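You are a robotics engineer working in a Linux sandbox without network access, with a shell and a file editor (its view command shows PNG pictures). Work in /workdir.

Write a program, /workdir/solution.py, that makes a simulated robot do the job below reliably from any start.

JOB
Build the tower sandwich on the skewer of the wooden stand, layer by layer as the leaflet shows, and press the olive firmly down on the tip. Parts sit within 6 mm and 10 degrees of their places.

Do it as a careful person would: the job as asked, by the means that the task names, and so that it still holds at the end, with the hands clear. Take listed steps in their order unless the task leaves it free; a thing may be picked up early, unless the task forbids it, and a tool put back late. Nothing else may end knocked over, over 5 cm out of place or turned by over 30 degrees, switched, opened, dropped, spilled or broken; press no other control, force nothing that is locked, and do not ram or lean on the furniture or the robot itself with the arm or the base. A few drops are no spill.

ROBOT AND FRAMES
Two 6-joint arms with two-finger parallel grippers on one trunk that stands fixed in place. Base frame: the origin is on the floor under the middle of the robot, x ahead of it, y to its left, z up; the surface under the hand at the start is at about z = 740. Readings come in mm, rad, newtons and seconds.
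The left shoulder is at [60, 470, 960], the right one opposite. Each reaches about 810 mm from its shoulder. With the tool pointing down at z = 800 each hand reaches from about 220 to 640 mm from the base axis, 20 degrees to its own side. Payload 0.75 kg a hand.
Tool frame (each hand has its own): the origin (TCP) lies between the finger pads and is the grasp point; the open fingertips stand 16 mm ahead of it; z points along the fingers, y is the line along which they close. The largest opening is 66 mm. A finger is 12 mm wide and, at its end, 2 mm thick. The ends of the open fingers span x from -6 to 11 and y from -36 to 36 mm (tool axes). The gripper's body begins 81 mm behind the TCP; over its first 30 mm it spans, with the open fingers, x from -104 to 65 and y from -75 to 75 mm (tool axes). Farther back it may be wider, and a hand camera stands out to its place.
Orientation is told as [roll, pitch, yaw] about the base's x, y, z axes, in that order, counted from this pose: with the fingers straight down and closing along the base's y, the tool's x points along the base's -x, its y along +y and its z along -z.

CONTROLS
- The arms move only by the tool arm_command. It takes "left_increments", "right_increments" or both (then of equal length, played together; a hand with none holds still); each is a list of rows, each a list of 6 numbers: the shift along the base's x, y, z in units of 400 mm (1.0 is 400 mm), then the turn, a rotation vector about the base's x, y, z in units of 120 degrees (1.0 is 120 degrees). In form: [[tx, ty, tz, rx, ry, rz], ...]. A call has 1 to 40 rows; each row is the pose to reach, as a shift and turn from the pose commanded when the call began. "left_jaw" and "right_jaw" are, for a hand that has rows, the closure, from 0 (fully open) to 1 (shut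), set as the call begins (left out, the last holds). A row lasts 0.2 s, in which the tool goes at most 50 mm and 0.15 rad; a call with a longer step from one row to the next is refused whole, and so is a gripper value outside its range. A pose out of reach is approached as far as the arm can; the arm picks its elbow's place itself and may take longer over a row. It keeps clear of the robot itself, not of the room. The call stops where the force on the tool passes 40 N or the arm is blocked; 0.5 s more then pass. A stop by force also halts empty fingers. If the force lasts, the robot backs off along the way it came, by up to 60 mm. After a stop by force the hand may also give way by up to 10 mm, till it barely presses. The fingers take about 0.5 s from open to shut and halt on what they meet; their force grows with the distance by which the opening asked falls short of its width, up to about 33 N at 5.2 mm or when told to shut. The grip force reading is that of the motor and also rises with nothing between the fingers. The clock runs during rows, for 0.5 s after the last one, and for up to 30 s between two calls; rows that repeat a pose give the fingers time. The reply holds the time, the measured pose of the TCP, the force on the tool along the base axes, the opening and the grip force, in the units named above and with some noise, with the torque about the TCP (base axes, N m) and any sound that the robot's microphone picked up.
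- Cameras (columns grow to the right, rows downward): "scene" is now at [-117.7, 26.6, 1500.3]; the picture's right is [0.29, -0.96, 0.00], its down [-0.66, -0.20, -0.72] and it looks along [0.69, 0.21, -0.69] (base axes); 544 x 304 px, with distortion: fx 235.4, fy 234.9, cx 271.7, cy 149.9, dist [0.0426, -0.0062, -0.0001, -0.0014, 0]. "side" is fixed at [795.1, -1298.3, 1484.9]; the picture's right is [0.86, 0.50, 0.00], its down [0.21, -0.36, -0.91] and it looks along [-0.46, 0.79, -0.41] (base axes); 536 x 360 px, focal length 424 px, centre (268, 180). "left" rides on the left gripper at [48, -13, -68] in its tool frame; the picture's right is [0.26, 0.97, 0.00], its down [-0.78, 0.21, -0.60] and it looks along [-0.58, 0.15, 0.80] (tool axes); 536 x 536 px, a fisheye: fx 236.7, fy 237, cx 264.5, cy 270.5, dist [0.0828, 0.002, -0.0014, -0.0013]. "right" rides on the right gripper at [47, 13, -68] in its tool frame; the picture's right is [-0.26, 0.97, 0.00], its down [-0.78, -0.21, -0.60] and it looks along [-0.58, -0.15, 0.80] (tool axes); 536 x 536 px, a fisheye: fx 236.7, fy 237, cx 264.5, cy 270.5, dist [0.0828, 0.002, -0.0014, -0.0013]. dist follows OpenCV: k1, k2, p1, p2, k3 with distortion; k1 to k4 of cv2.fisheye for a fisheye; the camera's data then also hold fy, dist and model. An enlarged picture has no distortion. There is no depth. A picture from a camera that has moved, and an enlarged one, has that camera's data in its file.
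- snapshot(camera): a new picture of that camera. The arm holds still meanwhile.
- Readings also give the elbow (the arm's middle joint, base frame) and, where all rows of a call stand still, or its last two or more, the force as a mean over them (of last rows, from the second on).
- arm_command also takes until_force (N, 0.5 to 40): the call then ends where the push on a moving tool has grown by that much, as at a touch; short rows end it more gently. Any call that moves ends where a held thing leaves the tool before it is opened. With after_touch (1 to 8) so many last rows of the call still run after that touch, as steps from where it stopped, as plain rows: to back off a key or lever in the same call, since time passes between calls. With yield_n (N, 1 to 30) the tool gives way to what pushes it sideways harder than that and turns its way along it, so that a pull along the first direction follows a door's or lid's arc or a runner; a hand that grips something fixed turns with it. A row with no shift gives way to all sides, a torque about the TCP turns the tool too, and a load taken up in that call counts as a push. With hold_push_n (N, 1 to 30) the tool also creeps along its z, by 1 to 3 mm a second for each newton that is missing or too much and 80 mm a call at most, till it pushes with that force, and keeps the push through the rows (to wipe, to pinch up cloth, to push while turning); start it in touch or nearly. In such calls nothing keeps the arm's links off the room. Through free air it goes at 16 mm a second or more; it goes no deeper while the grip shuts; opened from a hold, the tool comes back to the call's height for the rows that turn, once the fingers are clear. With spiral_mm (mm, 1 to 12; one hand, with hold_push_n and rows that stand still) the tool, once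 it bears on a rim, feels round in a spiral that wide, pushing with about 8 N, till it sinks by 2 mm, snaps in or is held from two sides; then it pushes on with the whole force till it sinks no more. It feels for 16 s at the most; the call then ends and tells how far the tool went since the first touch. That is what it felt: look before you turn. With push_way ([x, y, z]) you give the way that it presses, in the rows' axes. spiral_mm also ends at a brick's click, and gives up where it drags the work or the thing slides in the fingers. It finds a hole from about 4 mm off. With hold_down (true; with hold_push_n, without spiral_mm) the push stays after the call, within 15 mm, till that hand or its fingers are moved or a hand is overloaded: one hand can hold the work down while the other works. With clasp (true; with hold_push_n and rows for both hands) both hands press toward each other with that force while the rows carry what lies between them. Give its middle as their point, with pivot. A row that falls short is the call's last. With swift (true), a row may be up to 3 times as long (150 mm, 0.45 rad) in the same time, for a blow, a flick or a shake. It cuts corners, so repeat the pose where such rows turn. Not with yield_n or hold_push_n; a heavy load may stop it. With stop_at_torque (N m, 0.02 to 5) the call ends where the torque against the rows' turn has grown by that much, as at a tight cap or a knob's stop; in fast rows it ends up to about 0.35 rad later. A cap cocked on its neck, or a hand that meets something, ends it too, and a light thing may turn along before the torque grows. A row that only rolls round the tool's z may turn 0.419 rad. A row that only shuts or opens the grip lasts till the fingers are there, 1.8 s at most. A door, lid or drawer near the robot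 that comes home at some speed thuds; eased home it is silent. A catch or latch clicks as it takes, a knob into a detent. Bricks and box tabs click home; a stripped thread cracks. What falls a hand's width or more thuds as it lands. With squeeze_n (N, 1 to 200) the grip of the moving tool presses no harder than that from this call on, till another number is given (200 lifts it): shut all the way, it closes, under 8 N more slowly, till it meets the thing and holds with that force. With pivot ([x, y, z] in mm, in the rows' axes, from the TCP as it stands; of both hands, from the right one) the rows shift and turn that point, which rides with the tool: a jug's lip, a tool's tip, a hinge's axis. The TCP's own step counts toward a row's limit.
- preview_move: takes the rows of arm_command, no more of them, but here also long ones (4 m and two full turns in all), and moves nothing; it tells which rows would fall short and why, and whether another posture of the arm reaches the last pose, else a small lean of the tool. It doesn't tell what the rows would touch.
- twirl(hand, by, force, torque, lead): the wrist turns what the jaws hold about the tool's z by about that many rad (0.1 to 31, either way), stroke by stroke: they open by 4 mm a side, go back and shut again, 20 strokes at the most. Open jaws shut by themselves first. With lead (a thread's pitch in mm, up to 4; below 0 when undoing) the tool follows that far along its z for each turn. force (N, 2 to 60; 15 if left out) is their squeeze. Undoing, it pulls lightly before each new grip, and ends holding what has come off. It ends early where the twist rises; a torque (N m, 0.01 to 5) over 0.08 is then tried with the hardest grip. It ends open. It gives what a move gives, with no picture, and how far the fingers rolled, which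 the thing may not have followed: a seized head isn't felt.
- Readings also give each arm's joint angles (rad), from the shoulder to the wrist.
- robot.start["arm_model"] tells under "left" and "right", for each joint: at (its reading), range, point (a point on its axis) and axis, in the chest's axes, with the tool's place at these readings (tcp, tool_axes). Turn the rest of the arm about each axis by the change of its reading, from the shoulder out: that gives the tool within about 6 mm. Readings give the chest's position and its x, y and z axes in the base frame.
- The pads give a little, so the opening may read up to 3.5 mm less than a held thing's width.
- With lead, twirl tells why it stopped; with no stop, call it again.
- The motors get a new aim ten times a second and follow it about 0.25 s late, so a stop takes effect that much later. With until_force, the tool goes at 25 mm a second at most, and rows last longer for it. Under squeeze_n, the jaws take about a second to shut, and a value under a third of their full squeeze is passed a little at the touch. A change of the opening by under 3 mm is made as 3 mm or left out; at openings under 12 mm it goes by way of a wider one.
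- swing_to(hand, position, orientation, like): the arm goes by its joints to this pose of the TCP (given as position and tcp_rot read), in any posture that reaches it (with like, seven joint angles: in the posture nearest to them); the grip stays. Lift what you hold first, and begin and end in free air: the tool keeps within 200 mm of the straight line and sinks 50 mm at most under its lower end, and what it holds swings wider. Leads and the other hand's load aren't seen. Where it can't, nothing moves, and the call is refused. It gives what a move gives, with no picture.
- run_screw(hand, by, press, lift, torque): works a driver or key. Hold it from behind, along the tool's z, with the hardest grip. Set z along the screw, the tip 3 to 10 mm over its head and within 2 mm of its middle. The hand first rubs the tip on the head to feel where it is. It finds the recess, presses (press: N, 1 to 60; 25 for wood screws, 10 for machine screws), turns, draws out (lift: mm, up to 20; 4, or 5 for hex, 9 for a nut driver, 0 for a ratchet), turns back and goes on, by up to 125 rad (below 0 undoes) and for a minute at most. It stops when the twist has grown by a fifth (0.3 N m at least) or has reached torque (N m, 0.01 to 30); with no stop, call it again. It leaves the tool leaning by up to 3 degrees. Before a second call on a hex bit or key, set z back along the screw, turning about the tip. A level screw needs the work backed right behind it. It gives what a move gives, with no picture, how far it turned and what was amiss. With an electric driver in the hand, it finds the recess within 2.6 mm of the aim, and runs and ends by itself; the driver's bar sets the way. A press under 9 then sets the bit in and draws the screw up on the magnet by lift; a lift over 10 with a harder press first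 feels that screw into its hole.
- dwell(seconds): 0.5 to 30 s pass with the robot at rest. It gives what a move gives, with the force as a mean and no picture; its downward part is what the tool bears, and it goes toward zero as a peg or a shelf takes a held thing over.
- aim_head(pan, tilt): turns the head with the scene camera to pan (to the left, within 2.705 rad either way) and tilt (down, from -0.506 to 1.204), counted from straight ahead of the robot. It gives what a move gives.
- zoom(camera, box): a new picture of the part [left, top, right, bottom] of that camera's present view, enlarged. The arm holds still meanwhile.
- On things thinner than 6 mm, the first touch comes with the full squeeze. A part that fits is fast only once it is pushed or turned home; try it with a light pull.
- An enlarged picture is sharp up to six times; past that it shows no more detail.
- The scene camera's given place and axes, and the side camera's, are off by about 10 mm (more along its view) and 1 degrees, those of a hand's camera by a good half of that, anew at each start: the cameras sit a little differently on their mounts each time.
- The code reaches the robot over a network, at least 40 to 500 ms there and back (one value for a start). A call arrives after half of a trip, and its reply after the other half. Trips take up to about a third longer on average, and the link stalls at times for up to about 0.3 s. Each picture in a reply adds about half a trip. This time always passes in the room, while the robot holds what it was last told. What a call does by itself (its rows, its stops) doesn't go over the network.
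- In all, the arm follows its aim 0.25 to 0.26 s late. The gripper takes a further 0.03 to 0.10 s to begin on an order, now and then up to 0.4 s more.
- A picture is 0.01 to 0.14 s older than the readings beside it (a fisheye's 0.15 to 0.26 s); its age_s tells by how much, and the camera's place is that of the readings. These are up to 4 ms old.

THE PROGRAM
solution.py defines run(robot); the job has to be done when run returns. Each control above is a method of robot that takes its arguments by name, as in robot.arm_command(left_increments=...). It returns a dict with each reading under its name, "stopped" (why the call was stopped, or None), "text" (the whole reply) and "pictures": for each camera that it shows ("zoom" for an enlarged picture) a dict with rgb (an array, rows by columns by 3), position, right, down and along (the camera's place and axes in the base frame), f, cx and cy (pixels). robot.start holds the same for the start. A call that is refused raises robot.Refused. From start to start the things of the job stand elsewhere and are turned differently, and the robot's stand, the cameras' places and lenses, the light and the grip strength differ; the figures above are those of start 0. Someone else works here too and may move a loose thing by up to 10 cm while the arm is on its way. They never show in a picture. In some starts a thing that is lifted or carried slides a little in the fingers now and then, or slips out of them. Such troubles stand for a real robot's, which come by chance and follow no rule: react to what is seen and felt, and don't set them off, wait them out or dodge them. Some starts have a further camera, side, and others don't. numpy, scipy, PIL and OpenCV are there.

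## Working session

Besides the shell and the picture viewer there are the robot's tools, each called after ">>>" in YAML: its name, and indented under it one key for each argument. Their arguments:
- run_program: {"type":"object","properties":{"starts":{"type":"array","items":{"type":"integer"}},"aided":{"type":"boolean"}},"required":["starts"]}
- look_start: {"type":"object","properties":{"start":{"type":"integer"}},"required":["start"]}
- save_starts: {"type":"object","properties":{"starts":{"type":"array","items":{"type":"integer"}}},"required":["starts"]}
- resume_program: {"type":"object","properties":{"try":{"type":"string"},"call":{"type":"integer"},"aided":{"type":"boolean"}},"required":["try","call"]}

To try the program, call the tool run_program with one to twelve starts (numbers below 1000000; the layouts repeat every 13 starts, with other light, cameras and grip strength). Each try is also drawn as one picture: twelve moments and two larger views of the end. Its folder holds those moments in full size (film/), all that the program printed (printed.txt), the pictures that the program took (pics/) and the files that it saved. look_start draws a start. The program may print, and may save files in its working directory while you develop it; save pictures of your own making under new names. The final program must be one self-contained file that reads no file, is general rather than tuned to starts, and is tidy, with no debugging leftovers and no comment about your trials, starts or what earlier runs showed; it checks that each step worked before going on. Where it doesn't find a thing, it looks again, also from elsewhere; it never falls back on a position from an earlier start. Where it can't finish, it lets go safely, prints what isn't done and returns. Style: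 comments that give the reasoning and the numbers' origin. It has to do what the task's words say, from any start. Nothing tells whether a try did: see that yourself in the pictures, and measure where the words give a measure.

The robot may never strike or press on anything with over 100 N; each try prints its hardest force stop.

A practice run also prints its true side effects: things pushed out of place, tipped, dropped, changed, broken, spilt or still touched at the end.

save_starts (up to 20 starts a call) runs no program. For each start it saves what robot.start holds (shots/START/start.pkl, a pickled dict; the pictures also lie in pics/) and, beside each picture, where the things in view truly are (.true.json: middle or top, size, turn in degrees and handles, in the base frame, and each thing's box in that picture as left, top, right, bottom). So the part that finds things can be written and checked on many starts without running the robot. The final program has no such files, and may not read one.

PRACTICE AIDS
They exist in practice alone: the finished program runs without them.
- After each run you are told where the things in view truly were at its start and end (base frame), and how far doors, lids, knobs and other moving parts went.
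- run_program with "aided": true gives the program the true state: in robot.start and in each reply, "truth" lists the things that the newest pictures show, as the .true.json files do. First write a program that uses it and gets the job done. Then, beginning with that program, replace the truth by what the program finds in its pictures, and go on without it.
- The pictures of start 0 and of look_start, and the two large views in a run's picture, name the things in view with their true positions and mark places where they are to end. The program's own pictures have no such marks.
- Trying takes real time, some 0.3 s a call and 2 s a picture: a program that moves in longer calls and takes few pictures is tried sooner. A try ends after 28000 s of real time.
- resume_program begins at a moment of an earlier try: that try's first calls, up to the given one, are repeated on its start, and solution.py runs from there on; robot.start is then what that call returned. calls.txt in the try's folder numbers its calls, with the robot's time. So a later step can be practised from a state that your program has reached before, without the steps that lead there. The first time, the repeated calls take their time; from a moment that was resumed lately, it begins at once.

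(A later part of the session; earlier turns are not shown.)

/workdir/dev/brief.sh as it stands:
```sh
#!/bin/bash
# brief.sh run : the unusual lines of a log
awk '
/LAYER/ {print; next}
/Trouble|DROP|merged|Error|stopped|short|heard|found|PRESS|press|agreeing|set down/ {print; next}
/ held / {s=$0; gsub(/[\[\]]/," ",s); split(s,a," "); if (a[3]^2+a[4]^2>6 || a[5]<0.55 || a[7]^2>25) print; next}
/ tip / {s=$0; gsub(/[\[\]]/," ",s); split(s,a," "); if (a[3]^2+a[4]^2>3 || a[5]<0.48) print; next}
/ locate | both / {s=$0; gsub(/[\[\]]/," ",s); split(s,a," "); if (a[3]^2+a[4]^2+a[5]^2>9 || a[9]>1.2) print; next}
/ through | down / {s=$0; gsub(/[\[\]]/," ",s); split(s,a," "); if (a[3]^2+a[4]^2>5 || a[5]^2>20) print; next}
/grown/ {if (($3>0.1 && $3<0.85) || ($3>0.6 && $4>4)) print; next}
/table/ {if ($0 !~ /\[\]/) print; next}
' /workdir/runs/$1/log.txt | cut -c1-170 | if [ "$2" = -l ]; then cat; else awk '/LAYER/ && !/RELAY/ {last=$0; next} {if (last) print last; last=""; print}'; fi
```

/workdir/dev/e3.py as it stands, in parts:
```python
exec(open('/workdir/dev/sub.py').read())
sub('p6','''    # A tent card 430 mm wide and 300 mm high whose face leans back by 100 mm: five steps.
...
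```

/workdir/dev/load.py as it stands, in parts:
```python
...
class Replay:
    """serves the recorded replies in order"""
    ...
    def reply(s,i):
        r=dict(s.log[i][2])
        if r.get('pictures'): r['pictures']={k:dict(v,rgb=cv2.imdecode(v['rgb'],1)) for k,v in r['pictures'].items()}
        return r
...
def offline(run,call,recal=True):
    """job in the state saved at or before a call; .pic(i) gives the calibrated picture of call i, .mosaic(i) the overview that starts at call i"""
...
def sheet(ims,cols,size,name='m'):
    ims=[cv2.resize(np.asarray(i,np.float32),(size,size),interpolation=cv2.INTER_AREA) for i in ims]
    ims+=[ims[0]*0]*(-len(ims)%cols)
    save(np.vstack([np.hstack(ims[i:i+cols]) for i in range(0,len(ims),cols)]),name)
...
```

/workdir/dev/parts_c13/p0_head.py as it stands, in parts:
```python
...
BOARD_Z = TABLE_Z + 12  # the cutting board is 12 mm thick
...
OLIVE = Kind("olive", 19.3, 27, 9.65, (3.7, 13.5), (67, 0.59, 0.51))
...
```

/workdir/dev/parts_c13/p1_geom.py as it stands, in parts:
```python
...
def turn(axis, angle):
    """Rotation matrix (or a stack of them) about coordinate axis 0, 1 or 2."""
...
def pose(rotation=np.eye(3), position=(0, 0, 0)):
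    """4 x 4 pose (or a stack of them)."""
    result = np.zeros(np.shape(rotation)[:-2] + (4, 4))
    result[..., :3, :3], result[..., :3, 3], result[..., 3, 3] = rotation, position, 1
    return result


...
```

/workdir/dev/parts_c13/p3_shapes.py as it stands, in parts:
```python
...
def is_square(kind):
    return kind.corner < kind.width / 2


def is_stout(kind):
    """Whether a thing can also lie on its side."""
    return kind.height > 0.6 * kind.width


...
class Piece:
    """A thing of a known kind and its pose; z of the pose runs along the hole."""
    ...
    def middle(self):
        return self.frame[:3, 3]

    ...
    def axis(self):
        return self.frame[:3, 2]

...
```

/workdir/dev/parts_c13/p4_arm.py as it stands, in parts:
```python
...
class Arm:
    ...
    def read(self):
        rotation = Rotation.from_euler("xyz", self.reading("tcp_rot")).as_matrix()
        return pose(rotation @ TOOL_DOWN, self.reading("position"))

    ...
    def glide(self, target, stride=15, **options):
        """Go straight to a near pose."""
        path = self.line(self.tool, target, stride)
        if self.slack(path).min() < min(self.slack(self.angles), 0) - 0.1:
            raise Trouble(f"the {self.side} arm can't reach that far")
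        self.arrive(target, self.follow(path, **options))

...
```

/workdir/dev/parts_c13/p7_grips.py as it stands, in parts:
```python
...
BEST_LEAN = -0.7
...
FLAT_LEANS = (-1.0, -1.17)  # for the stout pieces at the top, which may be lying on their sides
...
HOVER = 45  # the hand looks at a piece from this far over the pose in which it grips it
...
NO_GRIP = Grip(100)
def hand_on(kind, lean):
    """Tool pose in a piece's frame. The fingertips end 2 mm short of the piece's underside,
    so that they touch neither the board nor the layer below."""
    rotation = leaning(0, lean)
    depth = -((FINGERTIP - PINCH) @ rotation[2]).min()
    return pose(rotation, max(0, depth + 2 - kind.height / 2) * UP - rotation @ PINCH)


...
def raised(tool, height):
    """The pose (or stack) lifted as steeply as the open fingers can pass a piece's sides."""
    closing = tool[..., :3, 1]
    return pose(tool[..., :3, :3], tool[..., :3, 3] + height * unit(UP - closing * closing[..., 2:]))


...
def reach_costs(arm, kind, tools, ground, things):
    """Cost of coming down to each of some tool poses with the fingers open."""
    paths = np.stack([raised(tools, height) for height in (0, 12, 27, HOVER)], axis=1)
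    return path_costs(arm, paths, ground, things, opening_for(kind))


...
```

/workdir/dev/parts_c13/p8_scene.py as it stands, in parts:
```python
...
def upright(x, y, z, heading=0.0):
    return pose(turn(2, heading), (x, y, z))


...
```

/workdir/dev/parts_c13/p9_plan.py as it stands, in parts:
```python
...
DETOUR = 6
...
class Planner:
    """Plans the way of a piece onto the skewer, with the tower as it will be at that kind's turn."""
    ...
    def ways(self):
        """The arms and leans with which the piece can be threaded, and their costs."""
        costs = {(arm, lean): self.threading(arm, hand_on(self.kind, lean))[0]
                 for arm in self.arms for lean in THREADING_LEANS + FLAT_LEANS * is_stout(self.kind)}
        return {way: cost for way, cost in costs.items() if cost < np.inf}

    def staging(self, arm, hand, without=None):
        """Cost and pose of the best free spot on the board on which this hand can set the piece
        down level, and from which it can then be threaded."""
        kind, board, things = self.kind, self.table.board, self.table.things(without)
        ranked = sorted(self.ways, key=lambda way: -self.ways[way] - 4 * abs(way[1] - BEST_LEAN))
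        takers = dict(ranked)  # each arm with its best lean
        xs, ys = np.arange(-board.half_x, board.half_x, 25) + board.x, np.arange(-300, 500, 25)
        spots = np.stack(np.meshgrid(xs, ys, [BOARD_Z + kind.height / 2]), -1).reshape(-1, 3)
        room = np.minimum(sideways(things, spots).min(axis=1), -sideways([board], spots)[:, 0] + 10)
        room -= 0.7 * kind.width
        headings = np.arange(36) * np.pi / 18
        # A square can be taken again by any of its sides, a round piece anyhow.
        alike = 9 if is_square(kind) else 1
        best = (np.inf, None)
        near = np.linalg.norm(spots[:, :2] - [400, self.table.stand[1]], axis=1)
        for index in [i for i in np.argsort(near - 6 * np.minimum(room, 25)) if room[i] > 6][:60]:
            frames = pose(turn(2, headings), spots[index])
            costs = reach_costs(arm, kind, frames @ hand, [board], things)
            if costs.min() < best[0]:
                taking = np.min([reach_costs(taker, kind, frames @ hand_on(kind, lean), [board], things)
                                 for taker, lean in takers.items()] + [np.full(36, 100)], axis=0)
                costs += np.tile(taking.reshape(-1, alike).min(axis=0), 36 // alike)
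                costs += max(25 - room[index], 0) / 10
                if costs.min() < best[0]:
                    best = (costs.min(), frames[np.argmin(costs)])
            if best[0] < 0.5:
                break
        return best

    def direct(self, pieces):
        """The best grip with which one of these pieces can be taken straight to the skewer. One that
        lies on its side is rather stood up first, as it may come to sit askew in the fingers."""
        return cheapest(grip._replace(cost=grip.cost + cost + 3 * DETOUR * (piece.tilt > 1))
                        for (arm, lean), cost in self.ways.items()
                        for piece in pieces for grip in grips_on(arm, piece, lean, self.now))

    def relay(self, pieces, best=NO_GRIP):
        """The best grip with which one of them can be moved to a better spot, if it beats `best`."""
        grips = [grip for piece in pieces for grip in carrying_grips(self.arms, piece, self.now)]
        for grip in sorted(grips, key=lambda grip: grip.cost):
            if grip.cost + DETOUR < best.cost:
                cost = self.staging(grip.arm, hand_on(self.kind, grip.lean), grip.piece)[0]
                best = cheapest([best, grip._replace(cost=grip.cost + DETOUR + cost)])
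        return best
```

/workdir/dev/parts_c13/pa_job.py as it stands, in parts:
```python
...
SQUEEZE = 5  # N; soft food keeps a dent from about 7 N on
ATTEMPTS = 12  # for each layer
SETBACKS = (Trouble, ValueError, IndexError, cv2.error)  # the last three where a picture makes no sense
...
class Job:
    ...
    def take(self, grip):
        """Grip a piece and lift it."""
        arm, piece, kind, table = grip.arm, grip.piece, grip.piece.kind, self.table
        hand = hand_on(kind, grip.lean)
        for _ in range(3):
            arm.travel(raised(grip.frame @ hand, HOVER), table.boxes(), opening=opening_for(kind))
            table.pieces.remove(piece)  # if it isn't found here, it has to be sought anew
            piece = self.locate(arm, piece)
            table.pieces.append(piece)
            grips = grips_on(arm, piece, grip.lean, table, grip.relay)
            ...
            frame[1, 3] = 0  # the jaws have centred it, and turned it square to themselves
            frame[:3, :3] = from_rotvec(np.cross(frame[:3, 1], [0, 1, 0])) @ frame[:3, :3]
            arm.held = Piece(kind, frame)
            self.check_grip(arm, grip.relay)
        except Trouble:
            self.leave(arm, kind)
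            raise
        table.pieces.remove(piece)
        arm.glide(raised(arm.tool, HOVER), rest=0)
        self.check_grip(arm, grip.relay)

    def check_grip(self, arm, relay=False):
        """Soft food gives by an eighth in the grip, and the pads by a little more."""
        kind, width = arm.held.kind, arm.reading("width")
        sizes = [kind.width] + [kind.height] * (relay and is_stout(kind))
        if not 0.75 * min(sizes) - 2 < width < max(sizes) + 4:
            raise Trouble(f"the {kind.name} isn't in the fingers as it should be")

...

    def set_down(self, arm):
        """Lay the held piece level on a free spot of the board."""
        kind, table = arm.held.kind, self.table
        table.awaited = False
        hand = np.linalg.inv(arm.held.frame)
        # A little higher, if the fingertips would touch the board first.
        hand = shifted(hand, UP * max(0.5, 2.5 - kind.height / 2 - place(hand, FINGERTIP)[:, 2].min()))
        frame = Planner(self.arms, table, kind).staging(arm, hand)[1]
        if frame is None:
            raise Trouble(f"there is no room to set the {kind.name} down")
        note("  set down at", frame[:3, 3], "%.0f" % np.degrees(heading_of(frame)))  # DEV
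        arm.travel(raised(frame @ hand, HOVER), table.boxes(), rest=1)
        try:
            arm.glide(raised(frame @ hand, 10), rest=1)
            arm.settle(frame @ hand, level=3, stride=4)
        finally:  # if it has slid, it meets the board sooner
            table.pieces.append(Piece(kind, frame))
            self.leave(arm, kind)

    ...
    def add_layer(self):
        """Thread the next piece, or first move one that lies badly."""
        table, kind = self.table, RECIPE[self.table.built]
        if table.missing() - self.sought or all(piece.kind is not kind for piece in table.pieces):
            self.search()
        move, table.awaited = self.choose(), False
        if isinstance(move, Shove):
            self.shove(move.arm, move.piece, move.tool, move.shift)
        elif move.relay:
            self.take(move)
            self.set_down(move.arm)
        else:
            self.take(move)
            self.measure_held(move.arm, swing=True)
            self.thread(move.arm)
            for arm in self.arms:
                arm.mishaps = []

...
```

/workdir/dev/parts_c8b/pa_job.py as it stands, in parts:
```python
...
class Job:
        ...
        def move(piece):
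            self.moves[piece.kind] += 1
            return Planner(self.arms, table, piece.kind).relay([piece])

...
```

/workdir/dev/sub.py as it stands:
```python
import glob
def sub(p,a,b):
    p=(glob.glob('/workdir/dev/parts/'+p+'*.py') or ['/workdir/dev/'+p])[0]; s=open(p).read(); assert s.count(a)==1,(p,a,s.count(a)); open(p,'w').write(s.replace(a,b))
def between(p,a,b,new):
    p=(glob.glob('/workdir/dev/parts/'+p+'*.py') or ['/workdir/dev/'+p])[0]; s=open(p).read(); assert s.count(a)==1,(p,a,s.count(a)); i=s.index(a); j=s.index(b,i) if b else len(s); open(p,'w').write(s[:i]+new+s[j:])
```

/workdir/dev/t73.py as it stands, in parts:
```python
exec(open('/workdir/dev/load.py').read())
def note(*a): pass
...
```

```bash
cd /workdir && dev/brief.sh 054_start1012 | sed -n '1,200p' | awk '$1>480' | head -90; python3 dev/stats.py 054
```

```text
 515 LAYER 12 cucumber at (344, -237, 756) tilt 0.00 right lean -0.7 cost 0.1 heading -19 
 526   held [2.1  0.55] 0.36 swing 0.0 0.00 width 35.3 3.9
 526 <run_path>.Trouble: the cucumber sits awry in the fingers < advance:2150 add_layer:2133 thread:2039 aim:2030 measure_held:1965
 527   [arm_command stopped: stopped in row 6 (right hand): the held thing left the tool; the commanded pose is now the measured one]
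 527   [heard: thud]
 527 <run_path>.Trouble: the right arm stopped in row 6 (right hand): the held thing left the tool; the commanded pose is now the measured one < advance:2139 survey:1806 
 536   found cucumber at (480, -68, 756) tilt 0.00
 601 LAYER 14 cucumber at (480, -68, 756) tilt 0.00 right lean -0.7 cost 0.0 heading -173 
 604   locate [-0.41 -0.27 -0.02] [-0.  0.  1.] 1.32
 667 LAYER 16 frankfurter at (458, 310, 760) tilt 0.00 left lean -0.7 cost 0.0 heading 120 
 679   held [-0.15 -0.5 ] 0.48 swing -0.0 0.00 width 20.6 4.1
 682   held [ 0.  -0.2] 0.52 swing -0.0 0.00 width 20.6 3.7
 698 LAYER 17 small toast at (314, 192, 758) tilt 0.00 left lean -0.7 cost 0.2 heading 29 
 710   held [-0.6 -1.1] 0.54 swing -0.0 0.00 width 29.0 3.3
 729 LAYER 18 cherry tomato at (312, -180, 763) tilt 0.00 right lean -0.7 cost 0.0 heading -40 
 766 LAYER 19 olive at (568, -57, 762) tilt 1.57 right lean -0.7 cost 16.1 heading -160 RELAY
 769   locate [ 0.37 -0.11 -0.01] [0.25 0.97 0.  ] 1.57
 775   set down at [351.64 -50.   765.5 ] -90
 777   [arm_command stopped: stopped in row 6 (right hand): the held thing left the tool; the commanded pose is now the measured one]
 777 <run_path>.Trouble: the right arm stopped in row 6 (right hand): the held thing left the tool; the commanded pose is now the measured one < advance:2150 add_layer:21
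 786   found olive at (423, -24, 766) tilt 0.00
 786 LAYER 19 olive at (423, -24, 766) tilt 0.00 right lean -0.7 cost 0.0 heading -84 
 788   merged
 788   locate [ 3.99 -0.21 -3.85] [ 0.98  0.18 -0.  ] 1.47
 788     both [ 3.89 -0.22 -3.87] [ 0.99  0.16 -0.  ] 1.18
 788 <run_path>.Trouble: the olive can't be gripped as planned < advance:2150 add_layer:2131 take:1919
 797 LAYER 19 olive at (427, -25, 762) tilt 1.57 right lean -0.7 cost 19.9 heading -76 RELAY
 799   merged
 799   locate [0.48 0.22 0.01] [ 0.98  0.18 -0.  ] 1.44
 803   set down at [351.64 -50.   765.5 ] -90
 817   found olive at (352, -47, 766) tilt 0.00
 817 LAYER 19 olive at (352, -47, 766) tilt 0.00 right lean -0.7 cost 0.0 heading -47 
 819   locate [ 2.73  0.02 -3.86] [ 1.   -0.02  0.  ] 1.37
 819     both [ 2.65 -0.01 -3.88] [ 1.   -0.02 -0.  ] 1.04
 819 <run_path>.Trouble: the olive can't be gripped as planned < advance:2150 add_layer:2131 take:1919
 828 LAYER 19 olive at (354, -47, 762) tilt 1.57 right lean -0.7 cost 16.0 heading -92 RELAY
 830   locate [-0.26 -0.35  0.02] [ 1.   -0.03 -0.  ] 1.42
 835   set down at [351.64 -50.   765.5 ] -90
 850   found olive at (350, -50, 766) tilt 0.00
 850 LAYER 19 olive at (350, -50, 766) tilt 0.00 right lean -0.7 cost 0.0 heading -91 
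 852   locate [ 2.54 -0.44 -3.86] [ 1.    0.01 -0.  ] 1.40
 852     both [ 2.46 -0.42 -3.88] [ 1.    0.01 -0.  ] 1.03
 852 <run_path>.Trouble: the olive can't be gripped as planned < advance:2150 add_layer:2131 take:1919
 861 LAYER 19 olive at (353, -50, 762) tilt 1.57 left lean -0.55 cost 16.6 heading 148 RELAY
 864   locate [-0.93  0.06  0.01] [ 1.   -0.02 -0.  ] 1.64
 868   set down at [401.64 175.   765.5 ] 20
 883   found olive at (396, 174, 766) tilt 0.00
 883 LAYER 19 olive at (396, 174, 766) tilt 0.00 left lean -0.7 cost 0.0 heading 89 
 885   locate [ 3.64  1.93 -3.85] [0.89 0.46 0.  ] 1.55
 885     both [ 3.38  1.75 -3.85] [ 0.89  0.45 -0.  ] 1.18
 918 PRESS left 80 -0.08
 922   press [-0.46  0.1   1.12] [5.7, -2.2, 3.1]
 923   press [-0.87  0.7  -0.78] [-1.8, 1.6, 3.3]
 924   press [-0.77  0.5  -0.88] [5.5, -2.7, 6.8]
 925   press [-0.77  0.4  -1.18] [2.4, -0.4, 9.1]
 926   press [-0.87  0.4  -1.28] [-0.1, 1.0, 9.9]
 927   press [-1.97 -0.   -1.89] [-3.7, 2.4, 12.0]
 928   [heard: snap]
 928   press [-1.67  0.4  -2.48] [-5.5, 3.1, 12.7]
054_start1008 agree [74, 54, 166, 124] loc off 3.38@792 misfit 0.89@629 grip 1.79@252 held 0.55@742 slid 2.32@737 tip 0.43@799 1.25@189 thru 2.52@708 down 1.81@372 2.12@335 grown 0.90 0.6 press 7 17 relays 0
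        468 <run_path>.Trouble: the cheddar sits awry in the fingers < advance:2150 add_layer:2133 thread:2039 aim:2014
054_start1009 agree [79, 53, 169, 118] loc off 2.63@741 misfit 0.79@518 grip 1.30@292 held 0.54@751 slid 6.91@462 tip 0.42@154 2.04@264 thru 1.55@406 down 1.77@164 2.44@566 grown 0.91 0.6 press 8 20 relays 0
054_start1010 agree [56, 53, 147, 120] loc off 3.50@896 misfit 0.81@739 grip 5.13@901 held 0.51@212 slid 2.25@208 tip 0.47@929 1.13@569 thru 1.69@252 down 1.81@315 2.40@220 grown 0.91 0.5 press 6 13 relays 8
054_start1011 agree [69, 51, 142, 99] loc off 2.71@882 misfit 0.84@676 grip 1.98@852 held 0.45@156 slid 6.36@528 tip 0.43@890 0.56@858 thru 1.56@193 down 1.19@308 2.04@801 grown 0.92 0.6 press 6 12 relays 7
        426 <run_path>.Trouble: the tomato can't be gripped as planned < advance:2150 add_layer:2128 take:1919
054_start1012 agree [83, 56, 185, 138] loc off 5.64@885 misfit 1.20@769 grip 1.56@866 held 0.36@526 slid 2.17@526 tip 0.51@644 0.96@349 thru 1.88@497 down 1.37@904 2.26@391 grown 0.90 0.8 press 7 13 relays 4
        443   [arm_command stopped: stopped in row 22 (right hand): the held thing left the tool; the commanded pose is now the measured one]
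        443   [heard: thud]
        443 <run_path>.Trouble: the right arm stopped in row 22 (right hand): the held thing left the tool; the commanded pose is now the measured one < adva
        526 <run_path>.Trouble: the cucumber sits awry in the fingers < advance:2150 add_layer:2133 thread:2039 aim:2030 measure_held:1965
        527   [arm_command stopped: stopped in row 6 (right hand): the held thing left the tool; the commanded pose is now the measured one]
        527   [heard: thud]
        527 <run_path>.Trouble: the right arm stopped in row 6 (right hand): the held thing left the tool; the commanded pose is now the measured one < advan
        777   [arm_command stopped: stopped in row 6 (right hand): the held thing left the tool; the commanded pose is now the measured one]
        777 <run_path>.Trouble: the right arm stopped in row 6 (right hand): the held thing left the tool; the commanded pose is now the measured one < advan
        788   merged
        788 <run_path>.Trouble: the olive can't be gripped as planned < advance:2150 add_layer:2131 take:1919
        799   merged
        819 <run_path>.Trouble: the olive can't be gripped as planned < advance:2150 add_layer:2131 take:1919
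        852 <run_path>.Trouble: the olive can't be gripped as planned < advance:2150 add_layer:2131 take:1919
054_start1014 agree [63, 55, 139, 116] loc off 2.63@146 misfit 0.89@752 grip 2.53@790 held 0.53@860 slid 3.00@174 tip 0.56@889 0.96@177 thru 2.58@641 down 1.61@190 1.75@588 grown 0.86 1.5 press 6 14 relays 7
054_start1027 agree [65, 43, 142, 114] loc off 6.95@645 misfit 0.78@714 grip 1.75@616 held 0.56@782 slid 1.60@238 tip 0.44@899 0.89@777 thru 2.05@211 down 1.48@341 2.26@753 grown 0.88 0.4 press 7 16 relays 7
```

```bash
cd /workdir && sed -n '/^ 76[0-9]/,/^ 918/p' runs/054_start1012/log.txt | grep -v "table\|grown" | cut -c1-150; cat dev/parts/p7_grips.py
```

```text
 766 LAYER 19 olive at (568, -57, 762) tilt 1.57 right lean -0.7 cost 16.1 heading -160 RELAY
 769   locate [ 0.37 -0.11 -0.01] [0.25 0.97 0.  ] 1.57
 769     both [ 0.46  0.43 -0.02] [0.24 0.97 0.  ] 1.20
 773   at grip [-0.46  0.55  0.12 -0.09 -0.02 -0.04]
 775   set down at [351.64 -50.   765.5 ] -90
 777   [arm_command stopped: stopped in row 6 (right hand): the held thing left the tool; the commanded pose is now the measured one]
 777 <run_path>.Trouble: the right arm stopped in row 6 (right hand): the held thing left the tool; the commanded pose is now the measured one < advan
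 786   found olive at (423, -24, 766) tilt 0.00
 786 LAYER 19 olive at (423, -24, 766) tilt 0.00 right lean -0.7 cost 0.0 heading -84 
 788   merged
 788   locate [ 3.99 -0.21 -3.85] [ 0.98  0.18 -0.  ] 1.47
 788     both [ 3.89 -0.22 -3.87] [ 0.99  0.16 -0.  ] 1.18
 788 <run_path>.Trouble: the olive can't be gripped as planned < advance:2150 add_layer:2131 take:1919
 797 LAYER 19 olive at (427, -25, 762) tilt 1.57 right lean -0.7 cost 19.9 heading -76 RELAY
 799   merged
 799   locate [0.48 0.22 0.01] [ 0.98  0.18 -0.  ] 1.44
 799     both [ 0.36  0.19 -0.  ] [ 0.99  0.17 -0.  ] 1.18
 801   at grip [ 0.88  0.46  0.95 -0.03 -0.25 -0.05]
 803   set down at [351.64 -50.   765.5 ] -90
 817   found olive at (352, -47, 766) tilt 0.00
 817 LAYER 19 olive at (352, -47, 766) tilt 0.00 right lean -0.7 cost 0.0 heading -47 
 819   locate [ 2.73  0.02 -3.86] [ 1.   -0.02  0.  ] 1.37
 819     both [ 2.65 -0.01 -3.88] [ 1.   -0.02 -0.  ] 1.04
 819 <run_path>.Trouble: the olive can't be gripped as planned < advance:2150 add_layer:2131 take:1919
 828 LAYER 19 olive at (354, -47, 762) tilt 1.57 right lean -0.7 cost 16.0 heading -92 RELAY
 830   locate [-0.26 -0.35  0.02] [ 1.   -0.03 -0.  ] 1.42
 830     both [-0.32 -0.34  0.  ] [ 1.   -0.03 -0.  ] 1.03
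 833   at grip [ 0.17 -0.16  0.36  0.04  0.03 -0.23]
 835   set down at [351.64 -50.   765.5 ] -90
 850   found olive at (350, -50, 766) tilt 0.00
 850 LAYER 19 olive at (350, -50, 766) tilt 0.00 right lean -0.7 cost 0.0 heading -91 
 852   locate [ 2.54 -0.44 -3.86] [ 1.    0.01 -0.  ] 1.40
 852     both [ 2.46 -0.42 -3.88] [ 1.    0.01 -0.  ] 1.03
 852 <run_path>.Trouble: the olive can't be gripped as planned < advance:2150 add_layer:2131 take:1919
 861 LAYER 19 olive at (353, -50, 762) tilt 1.57 left lean -0.55 cost 16.6 heading 148 RELAY
 864   locate [-0.93  0.06  0.01] [ 1.   -0.02 -0.  ] 1.64
 864     both [-1.    0.06  0.01] [ 1.   -0.02 -0.  ] 1.13
 866   at grip [-0.8   0.69 -1.15 -0.1   0.2   0.06]
 868   set down at [401.64 175.   765.5 ] 20
 883   found olive at (396, 174, 766) tilt 0.00
 883 LAYER 19 olive at (396, 174, 766) tilt 0.00 left lean -0.7 cost 0.0 heading 89 
 885   locate [ 3.64  1.93 -3.85] [0.89 0.46 0.  ] 1.55
 885     both [ 3.38  1.75 -3.85] [ 0.89  0.45 -0.  ] 1.18
 888   locate [ 1.61 -0.32  0.06] [ 0.89  0.46 -0.  ] 0.84
 888     both [ 1.51 -0.31  0.04] [ 0.89  0.45 -0.  ] 0.85
 891   at grip [ 0.43 -0.2   0.28  0.21  0.22  0.24]
 894   held [-0.95  0.15] 0.61 swing -0.0 0.00 width 17.4 6.5
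 896   tip [-0.55 -0.4 ] 0.58 heading -180 cost 0.0
 898   held [-1.55 -0.45] 0.67 swing -0.0 0.00 width 17.4 6.0
 900   held [-0.05  0.45] 0.68 swing -0.0 0.00 width 17.4 6.4
 902   through [0.4  0.65 3.34]
 903   held [-0.5  -0.45] 0.70 swing -0.0 0.00 width 17.4 6.2
 904   down [1.01 0.92 1.35] [3.0, -1.0, 4.6] 17.4


# ---------------------------------------------------------------- choosing a grip

PINCH = np.array([2.7, 0, 10])  # the point between the pads at which a piece's middle is held
FINGERTIP = np.array([[-2.2, 0, 15.7], [7.7, 0, 15.7]])  # the corners of a finger's end
# A lean is the angle between the fingers and a piece's hole; below zero, the hand camera is on the
# upper side. At -0.7 rad it looks down the hole and passes the skewer by 10 mm, while the block on
# the hand's back is still 19 mm over the board.
BEST_LEAN = -0.7
THREADING_LEANS = (BEST_LEAN, -0.75, -0.66, -0.55, -0.35, -0.87)
FLAT_LEANS = (-1.0, -1.17)  # for the stout pieces at the top, which may be lying on their sides
# At the end of the arm's reach, only a narrow range of leans and headings will do.
CARRYING_LEANS = (-0.7, -0.55, -0.8, -0.3, 0, 0.3, 0.6, 0.7, 0.76, 0.82, 0.9, 1.0, 1.17)
HOVER = 45  # the hand looks at a piece from this far over the pose in which it grips it

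# A way to grip: `frame` is the piece's pose, turned about its hole to face the hand. On a relay
# the piece is only moved to a better spot. From a cost of 100 on, it can't be done.
Grip = namedtuple("Grip", "cost piece arm lean frame relay", defaults=[None] * 4 + [False])
NO_GRIP = Grip(100)


def hand_on(kind, lean):
    """Tool pose in a piece's frame. The fingertips end 2 mm short of the piece's underside,
    so that they touch neither the board nor the layer below."""
    rotation = leaning(0, lean)
    depth = -((FINGERTIP - PINCH) @ rotation[2]).min()
    return pose(rotation, max(0, depth + 2 - kind.height / 2) * UP - rotation @ PINCH)


def opening_for(kind):
    return min(kind.width + 14, WIDEST)


def raised(tool, height):
    """The pose (or stack) lifted as steeply as the open fingers can pass a piece's sides."""
    closing = tool[..., :3, 1]
    return pose(tool[..., :3, :3], tool[..., :3, 3] + height * unit(UP - closing * closing[..., 2:]))


def path_costs(arm, paths, ground, things, opening):
    """Cost of each of some paths (poses along the second axis); infinite if it can't be run.

    The fingertips are meant to come near the `ground`, but should keep off the `things`.
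    """
    angles = arm.angles_for(paths)
    slack = arm.slack(angles).min(axis=1)
    costs = np.where(slack > 0, 2 * np.maximum(1 - slack / 0.3, 0) ** 2, np.inf)
    for mishap in arm.mishaps:  # from another side, glare and background are different
        near = np.linalg.norm(paths[..., :3, 3] - mishap[:3, 3], axis=-1) < 60
        alike = np.linalg.norm(paths[..., :3, :3] - mishap[:3, :3], axis=(-2, -1)) < 0.8
        costs += 2 * np.any(near & alike, axis=1)
    usable = np.flatnonzero(slack > 0)
    if len(usable):
        room = arm.clearance(things, angles[usable], opening, table=False).min(axis=1)
        free = (room > 2) & (arm.clearance(ground + BODY, angles[usable], opening).min(axis=1) > 1.2)
        costs[usable] += np.where(free, 5 * np.maximum(1 - room / 12, 0) ** 2, np.inf)
    return costs


def reach_costs(arm, kind, tools, ground, things):
    """Cost of coming down to each of some tool poses with the fingers open."""
    paths = np.stack([raised(tools, height) for height in (0, 12, 27, HOVER)], axis=1)
    return path_costs(arm, paths, ground, things, opening_for(kind))


def grips_on(arm, piece, lean, table, relay=False):
    """The ways in which an arm can grip a piece where it lies."""
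    if is_square(piece.kind):  # by two sides; closing, the jaws turn it by what they are askew
        turns = [(side * np.pi / 2 + skew, 60 * skew ** 2)
                 for side in range(4) for skew in (0, -0.1, 0.1, -0.2, 0.2, -0.3, 0.3)]
    else:
        turns = [(heading, 0) for heading in np.radians(np.arange(0, 360, 4))]
    ends = [(piece.frame, 0)]
    if piece.tilt > 1 and piece.kind is not OLIVE:  # on its side, either end may come up
        ends.append((piece.frame @ pose(turn(0, np.pi)), 0))
    if piece.tilt > 1 and is_stout(piece.kind) and relay:  # at worst, it is moved as it lies
        ends.append((pose(position=piece.middle), 10))
    frames = np.array([end @ pose(turn(2, heading)) for end, _ in ends for heading, _ in turns])
    handicaps = np.array([first + second for _, first in ends for _, second in turns])
    # With the jaws closing aslant, one finger would push the piece along the board.
    handicaps = handicaps + 10 * frames[:, 2, 1] ** 2
    things = table.things(piece)
    beneath = [box for box in things if box.top < piece.surface[:, 2].max() - 3
               and clearance([box], piece.surface, 0, table=False) < 4]
    costs = handicaps + 4 * abs(lean - BEST_LEAN) + reach_costs(
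        arm, piece.kind, frames @ hand_on(piece.kind, lean), [table.board] + beneath,
        [box for box in things if box not in beneath])
    return [Grip(cost, piece, arm, lean, frame, relay)
            for cost, frame in zip(costs, frames) if cost < np.inf]
```

```bash
cd /workdir && cat > dev/t75.py <<'E'
# pictures of a dev run by call numbers: t75.py run call ...
exec(open('/workdir/dev/load.py').read())
rp=Replay(sys.argv[1]); ims=[]
for c in map(int,sys.argv[2:]):
    im=list(rp.reply(c-1-rp.base)['pictures'].values())[0]['rgb'].copy(); im=cv2.resize(im,(330,330),interpolation=cv2.INTER_AREA)
    cv2.putText(im,str(c),(2,16),0,0.6,(0,0,255),2); ims.append(im)
sheet(ims,4,330)
E
python3 dev/t75.py 054_start1012 769 788 799 819 830 852 864 885; grep -h "olive" runs/0[3-5]*/log.txt | grep -c "tilt 1.5"; grep -l "olive.*tilt 1.5" runs/0[3-5]*/log.txt
```

```text
14
runs/042_start704/log.txt
runs/042_start706/log.txt
runs/046_start706/log.txt
runs/054_start1012/log.txt
```

View /workdir/dev/out/m.png

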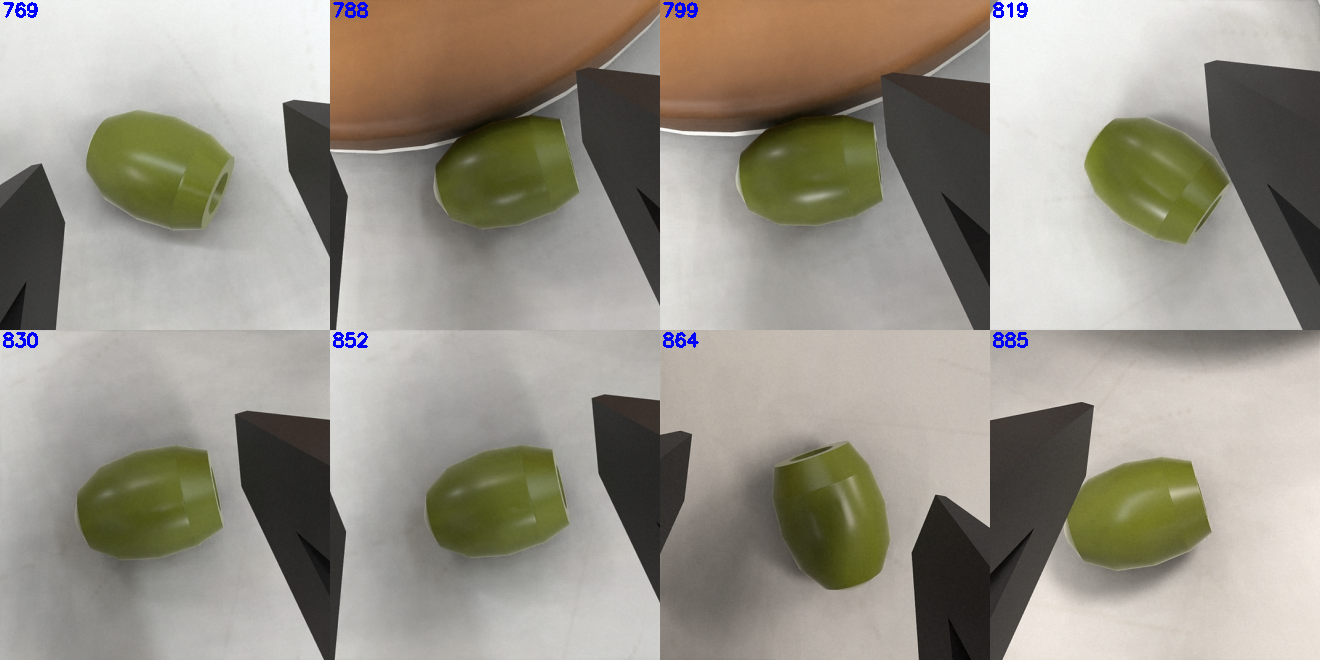

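```bash
cd /workdir && cat dev/exp_lying.py dev/exp_res.py; grep -n "def leaning" -A8 dev/parts/p1_geom.py; grep -n "class Piece" -A32 dev/parts/p3_shapes.py; grep -n "def is_stout" -A4 dev/parts/*.py; for f in runs/04[07]*/log.txt runs/054*/log.txt; do awk '$2=="table"{c[$3]++} END{m=0; for(k in c) if(c[k]>m){m=c[k];b=k}; printf "%s:%d ", b, m}' $f; done
```

```text
# ---- experiment: stout pieces are let fall, and fetched again
def fetch(job, kind):
    table = job.table
    for attempt in range(7):
        try:
            job.survey()
            if job.holders():
                job.set_down(job.holders()[0]); continue
            if all(p.kind is not kind for p in table.pieces): job.search()
            pieces = [p for p in table.pieces if p.kind is kind]
            planner = Planner(job.arms, table, kind)
            grip = planner.relay(pieces, planner.direct(pieces))
            if grip.cost >= 100:
                table.pieces = [p for p in table.pieces if p not in pieces]
                raise Trouble("no grip")
            note("LAYER", str(grip.piece), "tilt %.2f" % grip.piece.tilt, grip.piece.axis, grip.arm.side, "lean", grip.lean, "cost %.1f" % grip.cost, "RELAY" * grip.relay)
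            job.take(grip)
            if grip.relay:
                job.set_down(grip.arm); continue
            job.measure_held(grip.arm, swing=True)
            note("found FETCHED", kind.name, attempt)
            return grip.arm
        except (Trouble, ValueError):
            trace()
    note("found FAILED", kind.name)
def run(robot):
    job = Job(robot); job.prepare(); rng = np.random.default_rng()
    for kind in (OLIVE, OLIVE, OLIVE, FRANKFURTER, FRANKFURTER, CHERRY, CHERRY, OLIVE, OLIVE, OLIVE, FRANKFURTER, CHERRY, OLIVE):
        arm = fetch(job, kind)
        if not arm: continue
        for _ in range(300):
            spot = np.array([rng.uniform(380, 620), rng.uniform(-150, 330), rng.uniform(790, 830)])
            tool = pose(turn(2, rng.uniform(-3, 3)) @ turn(1, rng.uniform(0.7, 1.6)), spot) @ np.linalg.inv(arm.held.frame)
            a = arm.angles_for(tool)
            if arm.slack(a) > 0.05 and arm.clearance(job.table.boxes() + BODY, a) > 12 and sideways(job.table.things(), spot).min() > 35:
                try: arm.travel(tool, job.table.boxes())
                except Trouble: trace(); continue
                break
        note("DROP", kind.name, (arm.tool @ arm.held.frame)[:3, 3])
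        arm.held = None; arm.follow([], 3, 50)


def run(robot):
    job = resumed(robot, "047_start801", 131)
    job.prepare = lambda *a: None
    job.survey()
    T = job.table
    for kind, spot in ((LARGE_TOAST, (400, 215)), (PATTY, (340, -60))):
        ps = [p for p in T.pieces if p.kind is kind]
        for p in ps:
            grips = [g for g in grips_on(job.arms[0], p, -0.7, T, True)]
            if not grips: continue
            g = cheapest(grips); job.take(g); arm = g.arm
            hand = np.linalg.inv(arm.held.frame); best = (np.inf, None)
            spots = [(x, y) for x in range(380, 640, 10) for y in range(-100, 500, 10) if sideways(T.things(), np.array([x, y, 760.])).min() > 42 and sideways([T.board], np.array([x, y, 760.]))[0] < -60]
            for x, y in spots:
                for s in (1, -1):
                    frames = pose(turn(2, np.arange(36) * np.pi / 18), np.array([x, y, BOARD_Z + kind.width / 2 + 0.5])) @ pose(turn(1, s * np.pi / 2))
                    c = reach_costs(arm, kind, frames @ hand, [T.board], T.things())
                    if c.min() < best[0]: best = (c.min(), frames[c.argmin()])
                if best[0] < 0.3: break
            f = best[1]; note("EDGE", kind.name, best[0], f[:3, 3], f[:3, 2])
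            arm.travel(raised(f @ hand, HOVER), T.boxes()); arm.settle(raised(f @ hand, 10), level=3, height=3); arm.settle(f @ hand, level=3, stride=3)
            job.leave(arm, kind); arm.glide(shifted(arm.tool, 60 * UP))
            break
        job.survey()
    # only the piece on its edge may serve
    add = job.add_layer
    def limited():
        if job.table.built >= 2: raise KeyboardInterrupt
        if job.table.built == 0:
            ps = [p for p in T.pieces if p.kind is LARGE_TOAST and p.tilt > 1]
            if ps:
                m = cheapest(shoves_for(job.arms, ps[0], T)); note("forced", type(m).__name__, m.cost)
                if isinstance(m, Shove): return job.shove(m.arm, m.piece, m.tool, m.shift)
        add()
    job.add_layer = limited
    try: print(job.build())
    except KeyboardInterrupt: print("enough")
63:def leaning(yaw, lean):
64-    """Tool axes with the fingers leaning from straight down toward the heading yaw."""
65-    return turn(2, yaw) @ turn(1, -lean) @ TOOL_DOWN
66-
67-
68-class Chain:
69-    """One arm's kinematics, with sizes and ranges taken from robot.start["arm_model"].
70-
71-    Its own six angles: heading, upper arm's rise, elbow's bend, forearm's roll,
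182:class Piece:
183-    """A thing of a known kind and its pose; z of the pose runs along the hole."""
184-
185-    def __init__(self, kind, frame, blob=None):
186-        self.kind, self.frame, self.blob = kind, frame, blob
187-
188-    @property
189-    def middle(self):
190-        return self.frame[:3, 3]
191-
192-    @property
193-    def axis(self):
194-        return self.frame[:3, 2]
195-
196-    @property
197-    def tilt(self):
198-        return np.arccos(min(abs(self.axis[2]), 1))
199-
200-    @property
201-    def surface(self):
202-        return place(self.frame, vertices(self.kind))
203-    def __str__(self): return "%s at (%.0f, %.0f, %.0f)" % (self.kind.name, *self.middle)  # DEV
204-
205-
206-# A way to rest: on which box, how tilted and toward which headings, and leaning on which other box.
207-Attitude = namedtuple("Attitude", "handicap floor tilt headings prop")
208-
209-
210-def attitudes(kind, supports, on_level):
211-    """The ways a thing can rest on the supports, with its middle on a line of sight."""
212-    ways = []
213-    for floor in supports:
214-        spot = on_level(floor.top + kind.height / 2)
dev/parts/p3_shapes.py:9:def is_stout(kind):
dev/parts/p3_shapes.py-10-    """Whether a thing can also lie on its side."""
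dev/parts/p3_shapes.py-11-    return kind.height > 0.6 * kind.width
dev/parts/p3_shapes.py-12-
dev/parts/p3_shapes.py-13-
0:4 0:4 0:5 0:4 0:4 0:4 0:5 0:4 0:5 0:4 0:4 0:4 0:5 0:4 0:4 0:4 0:5 0:4 18:8 0:5 0:5 
```

```bash
cd /workdir && cat > dev/e4.py <<'E'
exec(open('/workdir/dev/sub.py').read())
between('p7','def grips_on(','    # With the jaws closing aslant','''def lie_of(grip):
    """None if a grip will stand its piece upright. If that is moved as it lies, its pose in the
    grip's frame, square to the jaws, and rolled so that a grip on that pose comes from above."""
    x, y, z = grip.piece.axis @ grip.frame[:3, :3]
    if abs(z) > 0.5:
        return None
    return pose(turn(2, np.pi / 2 * np.round(np.arctan2(-y, -x) * 2 / np.pi)) @ turn(1, -np.pi / 2))


def grips_on(arm, piece, lean, table, relay=False):
    """The ways in which an arm can grip a piece where it lies."""
    # A square is taken by two sides; closing, the jaws turn it by what they are askew.
    by_sides = [(side * np.pi / 2 + skew, 60 * skew ** 2)
                for side in range(4) for skew in (0, -0.1, 0.1, -0.2, 0.2, -0.3, 0.3)]
    turns = by_sides if is_square(piece.kind) else [(a, 0) for a in np.radians(np.arange(0, 360, 4))]
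    ends = [(piece.frame, turns, 0)]
    if piece.tilt > 1 and piece.kind is not OLIVE:  # on its side, either end may come up
        ends.append((piece.frame @ pose(turn(0, np.pi)), turns, 0))
    if piece.tilt > 1 and is_stout(piece.kind) and relay:  # at worst, it is moved as it lies
        ends.append((upright(*piece.middle, np.arctan2(piece.axis[1], piece.axis[0])), by_sides, 10))
    frames = np.array([end @ pose(turn(2, heading)) for end, ways, _ in ends for heading, _ in ways])
    handicaps = np.array([first + second for _, ways, first in ends for _, second in ways])
''')
between('p9','    def staging(','        room = np.minimum','''    def staging(self, arm, hand, lie, without=None):
        """Cost and pose of the best free spot on the board on which this hand can set the piece
        down level, and from which it can then be threaded. For `lie`, see lie_of."""
        kind, board, things = self.kind, self.table.board, self.table.things(without)
        if lie is None:  # a square can be taken again by any of its sides, a round piece anyhow
            ranked = sorted(self.ways, key=lambda way: -self.ways[way] - 4 * abs(way[1] - BEST_LEAN))
            takers = [(taker, hand_on(kind, lean)) for taker, lean in dict(ranked).items()]
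            alike, level, worst = 9 if is_square(kind) else 1, kind.height / 2, NO_GRIP.cost
        else:  # its top has to face a hand; failing that, a free spot is at least a step forward
            takers = [(taker, lie @ hand_on(kind, lean)) for taker in self.arms for lean in FLAT_LEANS]
            alike, level, worst = 36, kind.width / 2, 3 * DETOUR
        xs, ys = np.arange(-board.half_x, board.half_x, 25) + board.x, np.arange(-300, 500, 25)
        spots = np.stack(np.meshgrid(xs, ys, [BOARD_Z + level]), -1).reshape(-1, 3)
''')
sub('p9','''        # A square can be taken again by any of its sides, a round piece anyhow.
        alike = 9 if is_square(kind) else 1
''','')
sub('p9','''                taking = np.min([reach_costs(taker, kind, frames @ hand_on(kind, lean), [board], things)
                                 for taker, lean in takers.items()] + [np.full(36, 100)], axis=0)
''','''                taking = np.min([reach_costs(taker, kind, frames @ hold, [board], things)
                                 for taker, hold in takers] + [np.full(36, worst)], axis=0)
''')
sub('p9','self.staging(grip.arm, hand_on(self.kind, grip.lean), grip.piece)[0]','self.staging(grip.arm, hand_on(self.kind, grip.lean), lie_of(grip), grip.piece)[0]')
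sub('pa','''        """Grip a piece and lift it."""''','''        """Grip a piece and lift it. Returns the grip as it was made."""''')
sub('pa','''        arm.glide(raised(arm.tool, HOVER), rest=0)
        self.check_grip(arm, grip.relay)
''','''        arm.glide(raised(arm.tool, HOVER), rest=0)
        self.check_grip(arm, grip.relay)
        return grip
''')
sub('pa','''    def set_down(self, arm):
        """Lay the held piece level on a free spot of the board."""''','''    def set_down(self, arm, lie=None):
        """Lay the held piece level on a free spot of the board."""''')
sub('pa','.staging(arm, hand)[1]','.staging(arm, hand, lie)[1]')
sub('pa','table.pieces.append(Piece(kind, frame))','table.pieces.append(Piece(kind, frame if lie is None else frame @ lie))')
sub('pa','''            self.take(move)
            self.set_down(move.arm)
''','''            self.set_down(move.arm, lie_of(self.take(move)))
''')
sub('pa','ATTEMPTS = 12 ','ATTEMPTS = 16 ')
E
python3 dev/e4.py && cat > dev/t76.py <<'E'
# lying olive at many places and headings: what does the planner do?
exec(open('/workdir/dev/load.py').read())
def note(*a): pass
job=offline('054_start1012',766); T=job.table; T.built=18; rng=np.random.default_rng(1)
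print(T.stand)
for k in range(24):
    while 1:
        xy=np.array([rng.uniform(320,610),rng.uniform(-250,400)])
        if np.linalg.norm(xy-T.stand)>95: break
    h=rng.uniform(-np.pi,np.pi)
    p=Piece(OLIVE,pose(turn(2,h)@turn(1,np.pi/2),(*xy,BOARD_Z+9.65))); line=''
    t0=time.time()
    for step in range(4):
        T.pieces=[p]; pl=Planner(job.arms,T,OLIVE); g=pl.relay([p],pl.direct([p]))
        line+='(%.0f,%.0f) %s '%(*p.middle[:2],'up' if p.tilt<1 else '%.0f'%np.degrees(np.arctan2(p.axis[1],p.axis[0])))
        if g.cost>=100: line+='NONE'; break
        lie=lie_of(g); line+='%s %.2f c%.0f %s -> '%(g.arm.side[0],g.lean,g.cost,'direct' if not g.relay else 'stand' if lie is None else 'ASLIES')
        if not g.relay: break
        f=pl.staging(g.arm,hand_on(OLIVE,g.lean),lie,p)[1]; p=Piece(OLIVE,f if lie is None else f@lie)
    print(line,'%.1fs'%(time.time()-t0))
E
python3 dev/t76.py
```

```text
[406.01  58.06]
(468,368) -128 l -0.70 c6 stand -> (402,175) up l -0.70 c0 direct ->  1.4s
(595,-47) -28 r -0.70 c17 ASLIES -> (377,-50) -90 r -0.70 c6 stand -> (352,-50) up r -0.70 c0 direct ->  2.1s
(560,16) 18 l -0.70 c17 ASLIES -> (402,175) -0 l -0.80 c8 stand -> (402,175) up l -0.70 c0 direct ->  2.0s
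(328,240) 14 l -0.70 c6 stand -> (402,175) up l -0.70 c0 direct ->  1.4s
(416,262) -71 l -0.80 c7 stand -> (402,175) up l -0.70 c0 direct ->  1.5s
(452,-163) -35 r -0.80 c7 stand -> (352,-50) up r -0.70 c0 direct ->  1.5s
(379,-79) 90 r -0.70 c16 ASLIES -> (352,-50) 180 r -0.70 c6 stand -> (352,-50) up r -0.70 c0 direct ->  2.6s
(604,375) 81 l -0.80 c8 stand -> (402,175) up l -0.70 c0 direct ->  1.3s
(477,-70) -122 r -0.55 c7 stand -> (352,-50) up r -0.70 c0 direct ->  1.4s
(601,85) -138 l -0.70 c16 ASLIES -> (402,175) 180 l -0.70 c6 stand -> (402,175) up l -0.70 c0 direct ->  1.8s
(501,255) 41 l -0.80 c7 stand -> (402,175) up l -0.70 c0 direct ->  1.4s
(586,-224) 10 r -0.55 c17 ASLIES -> (352,-50) 150 l -0.70 c6 stand -> (402,175) up l -0.70 c0 direct ->  2.3s
(453,-209) 51 r 1.00 c14 stand -> (352,-50) up r -0.70 c0 direct ->  1.6s
(567,135) -86 l -0.70 c16 ASLIES -> (402,175) -0 l -0.80 c8 stand -> (402,175) up l -0.70 c0 direct ->  2.1s
(564,81) 4 l -0.70 c17 ASLIES -> (402,175) -0 l -0.80 c8 stand -> (402,175) up l -0.70 c0 direct ->  2.2s
(538,-154) 115 r 1.00 c15 stand -> (352,-50) up r -0.70 c0 direct ->  1.7s
(518,262) -111 l -0.80 c7 stand -> (402,175) up l -0.70 c0 direct ->  1.4s
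(553,-126) -151 r 1.00 c13 stand -> (352,-50) up r -0.70 c0 direct ->  1.8s
(568,310) 136 l -0.70 c6 stand -> (402,175) up l -0.70 c0 direct ->  1.5s
(457,-72) -177 r -0.70 c6 stand -> (352,-50) up r -0.70 c0 direct ->  1.6s
(507,218) 121 l -0.70 c6 stand -> (402,175) up l -0.70 c0 direct ->  1.4s
(402,-110) 50 r -0.70 c16 ASLIES -> (352,-50) 180 r -0.70 c6 stand -> (352,-50) up r -0.70 c0 direct ->  2.4s
(553,376) -126 l -0.70 c6 stand -> (402,175) up l -0.70 c0 direct ->  1.5s
(460,332) -28 l 0.90 c13 stand -> (402,175) up l -0.70 c0 direct ->  1.5s
```

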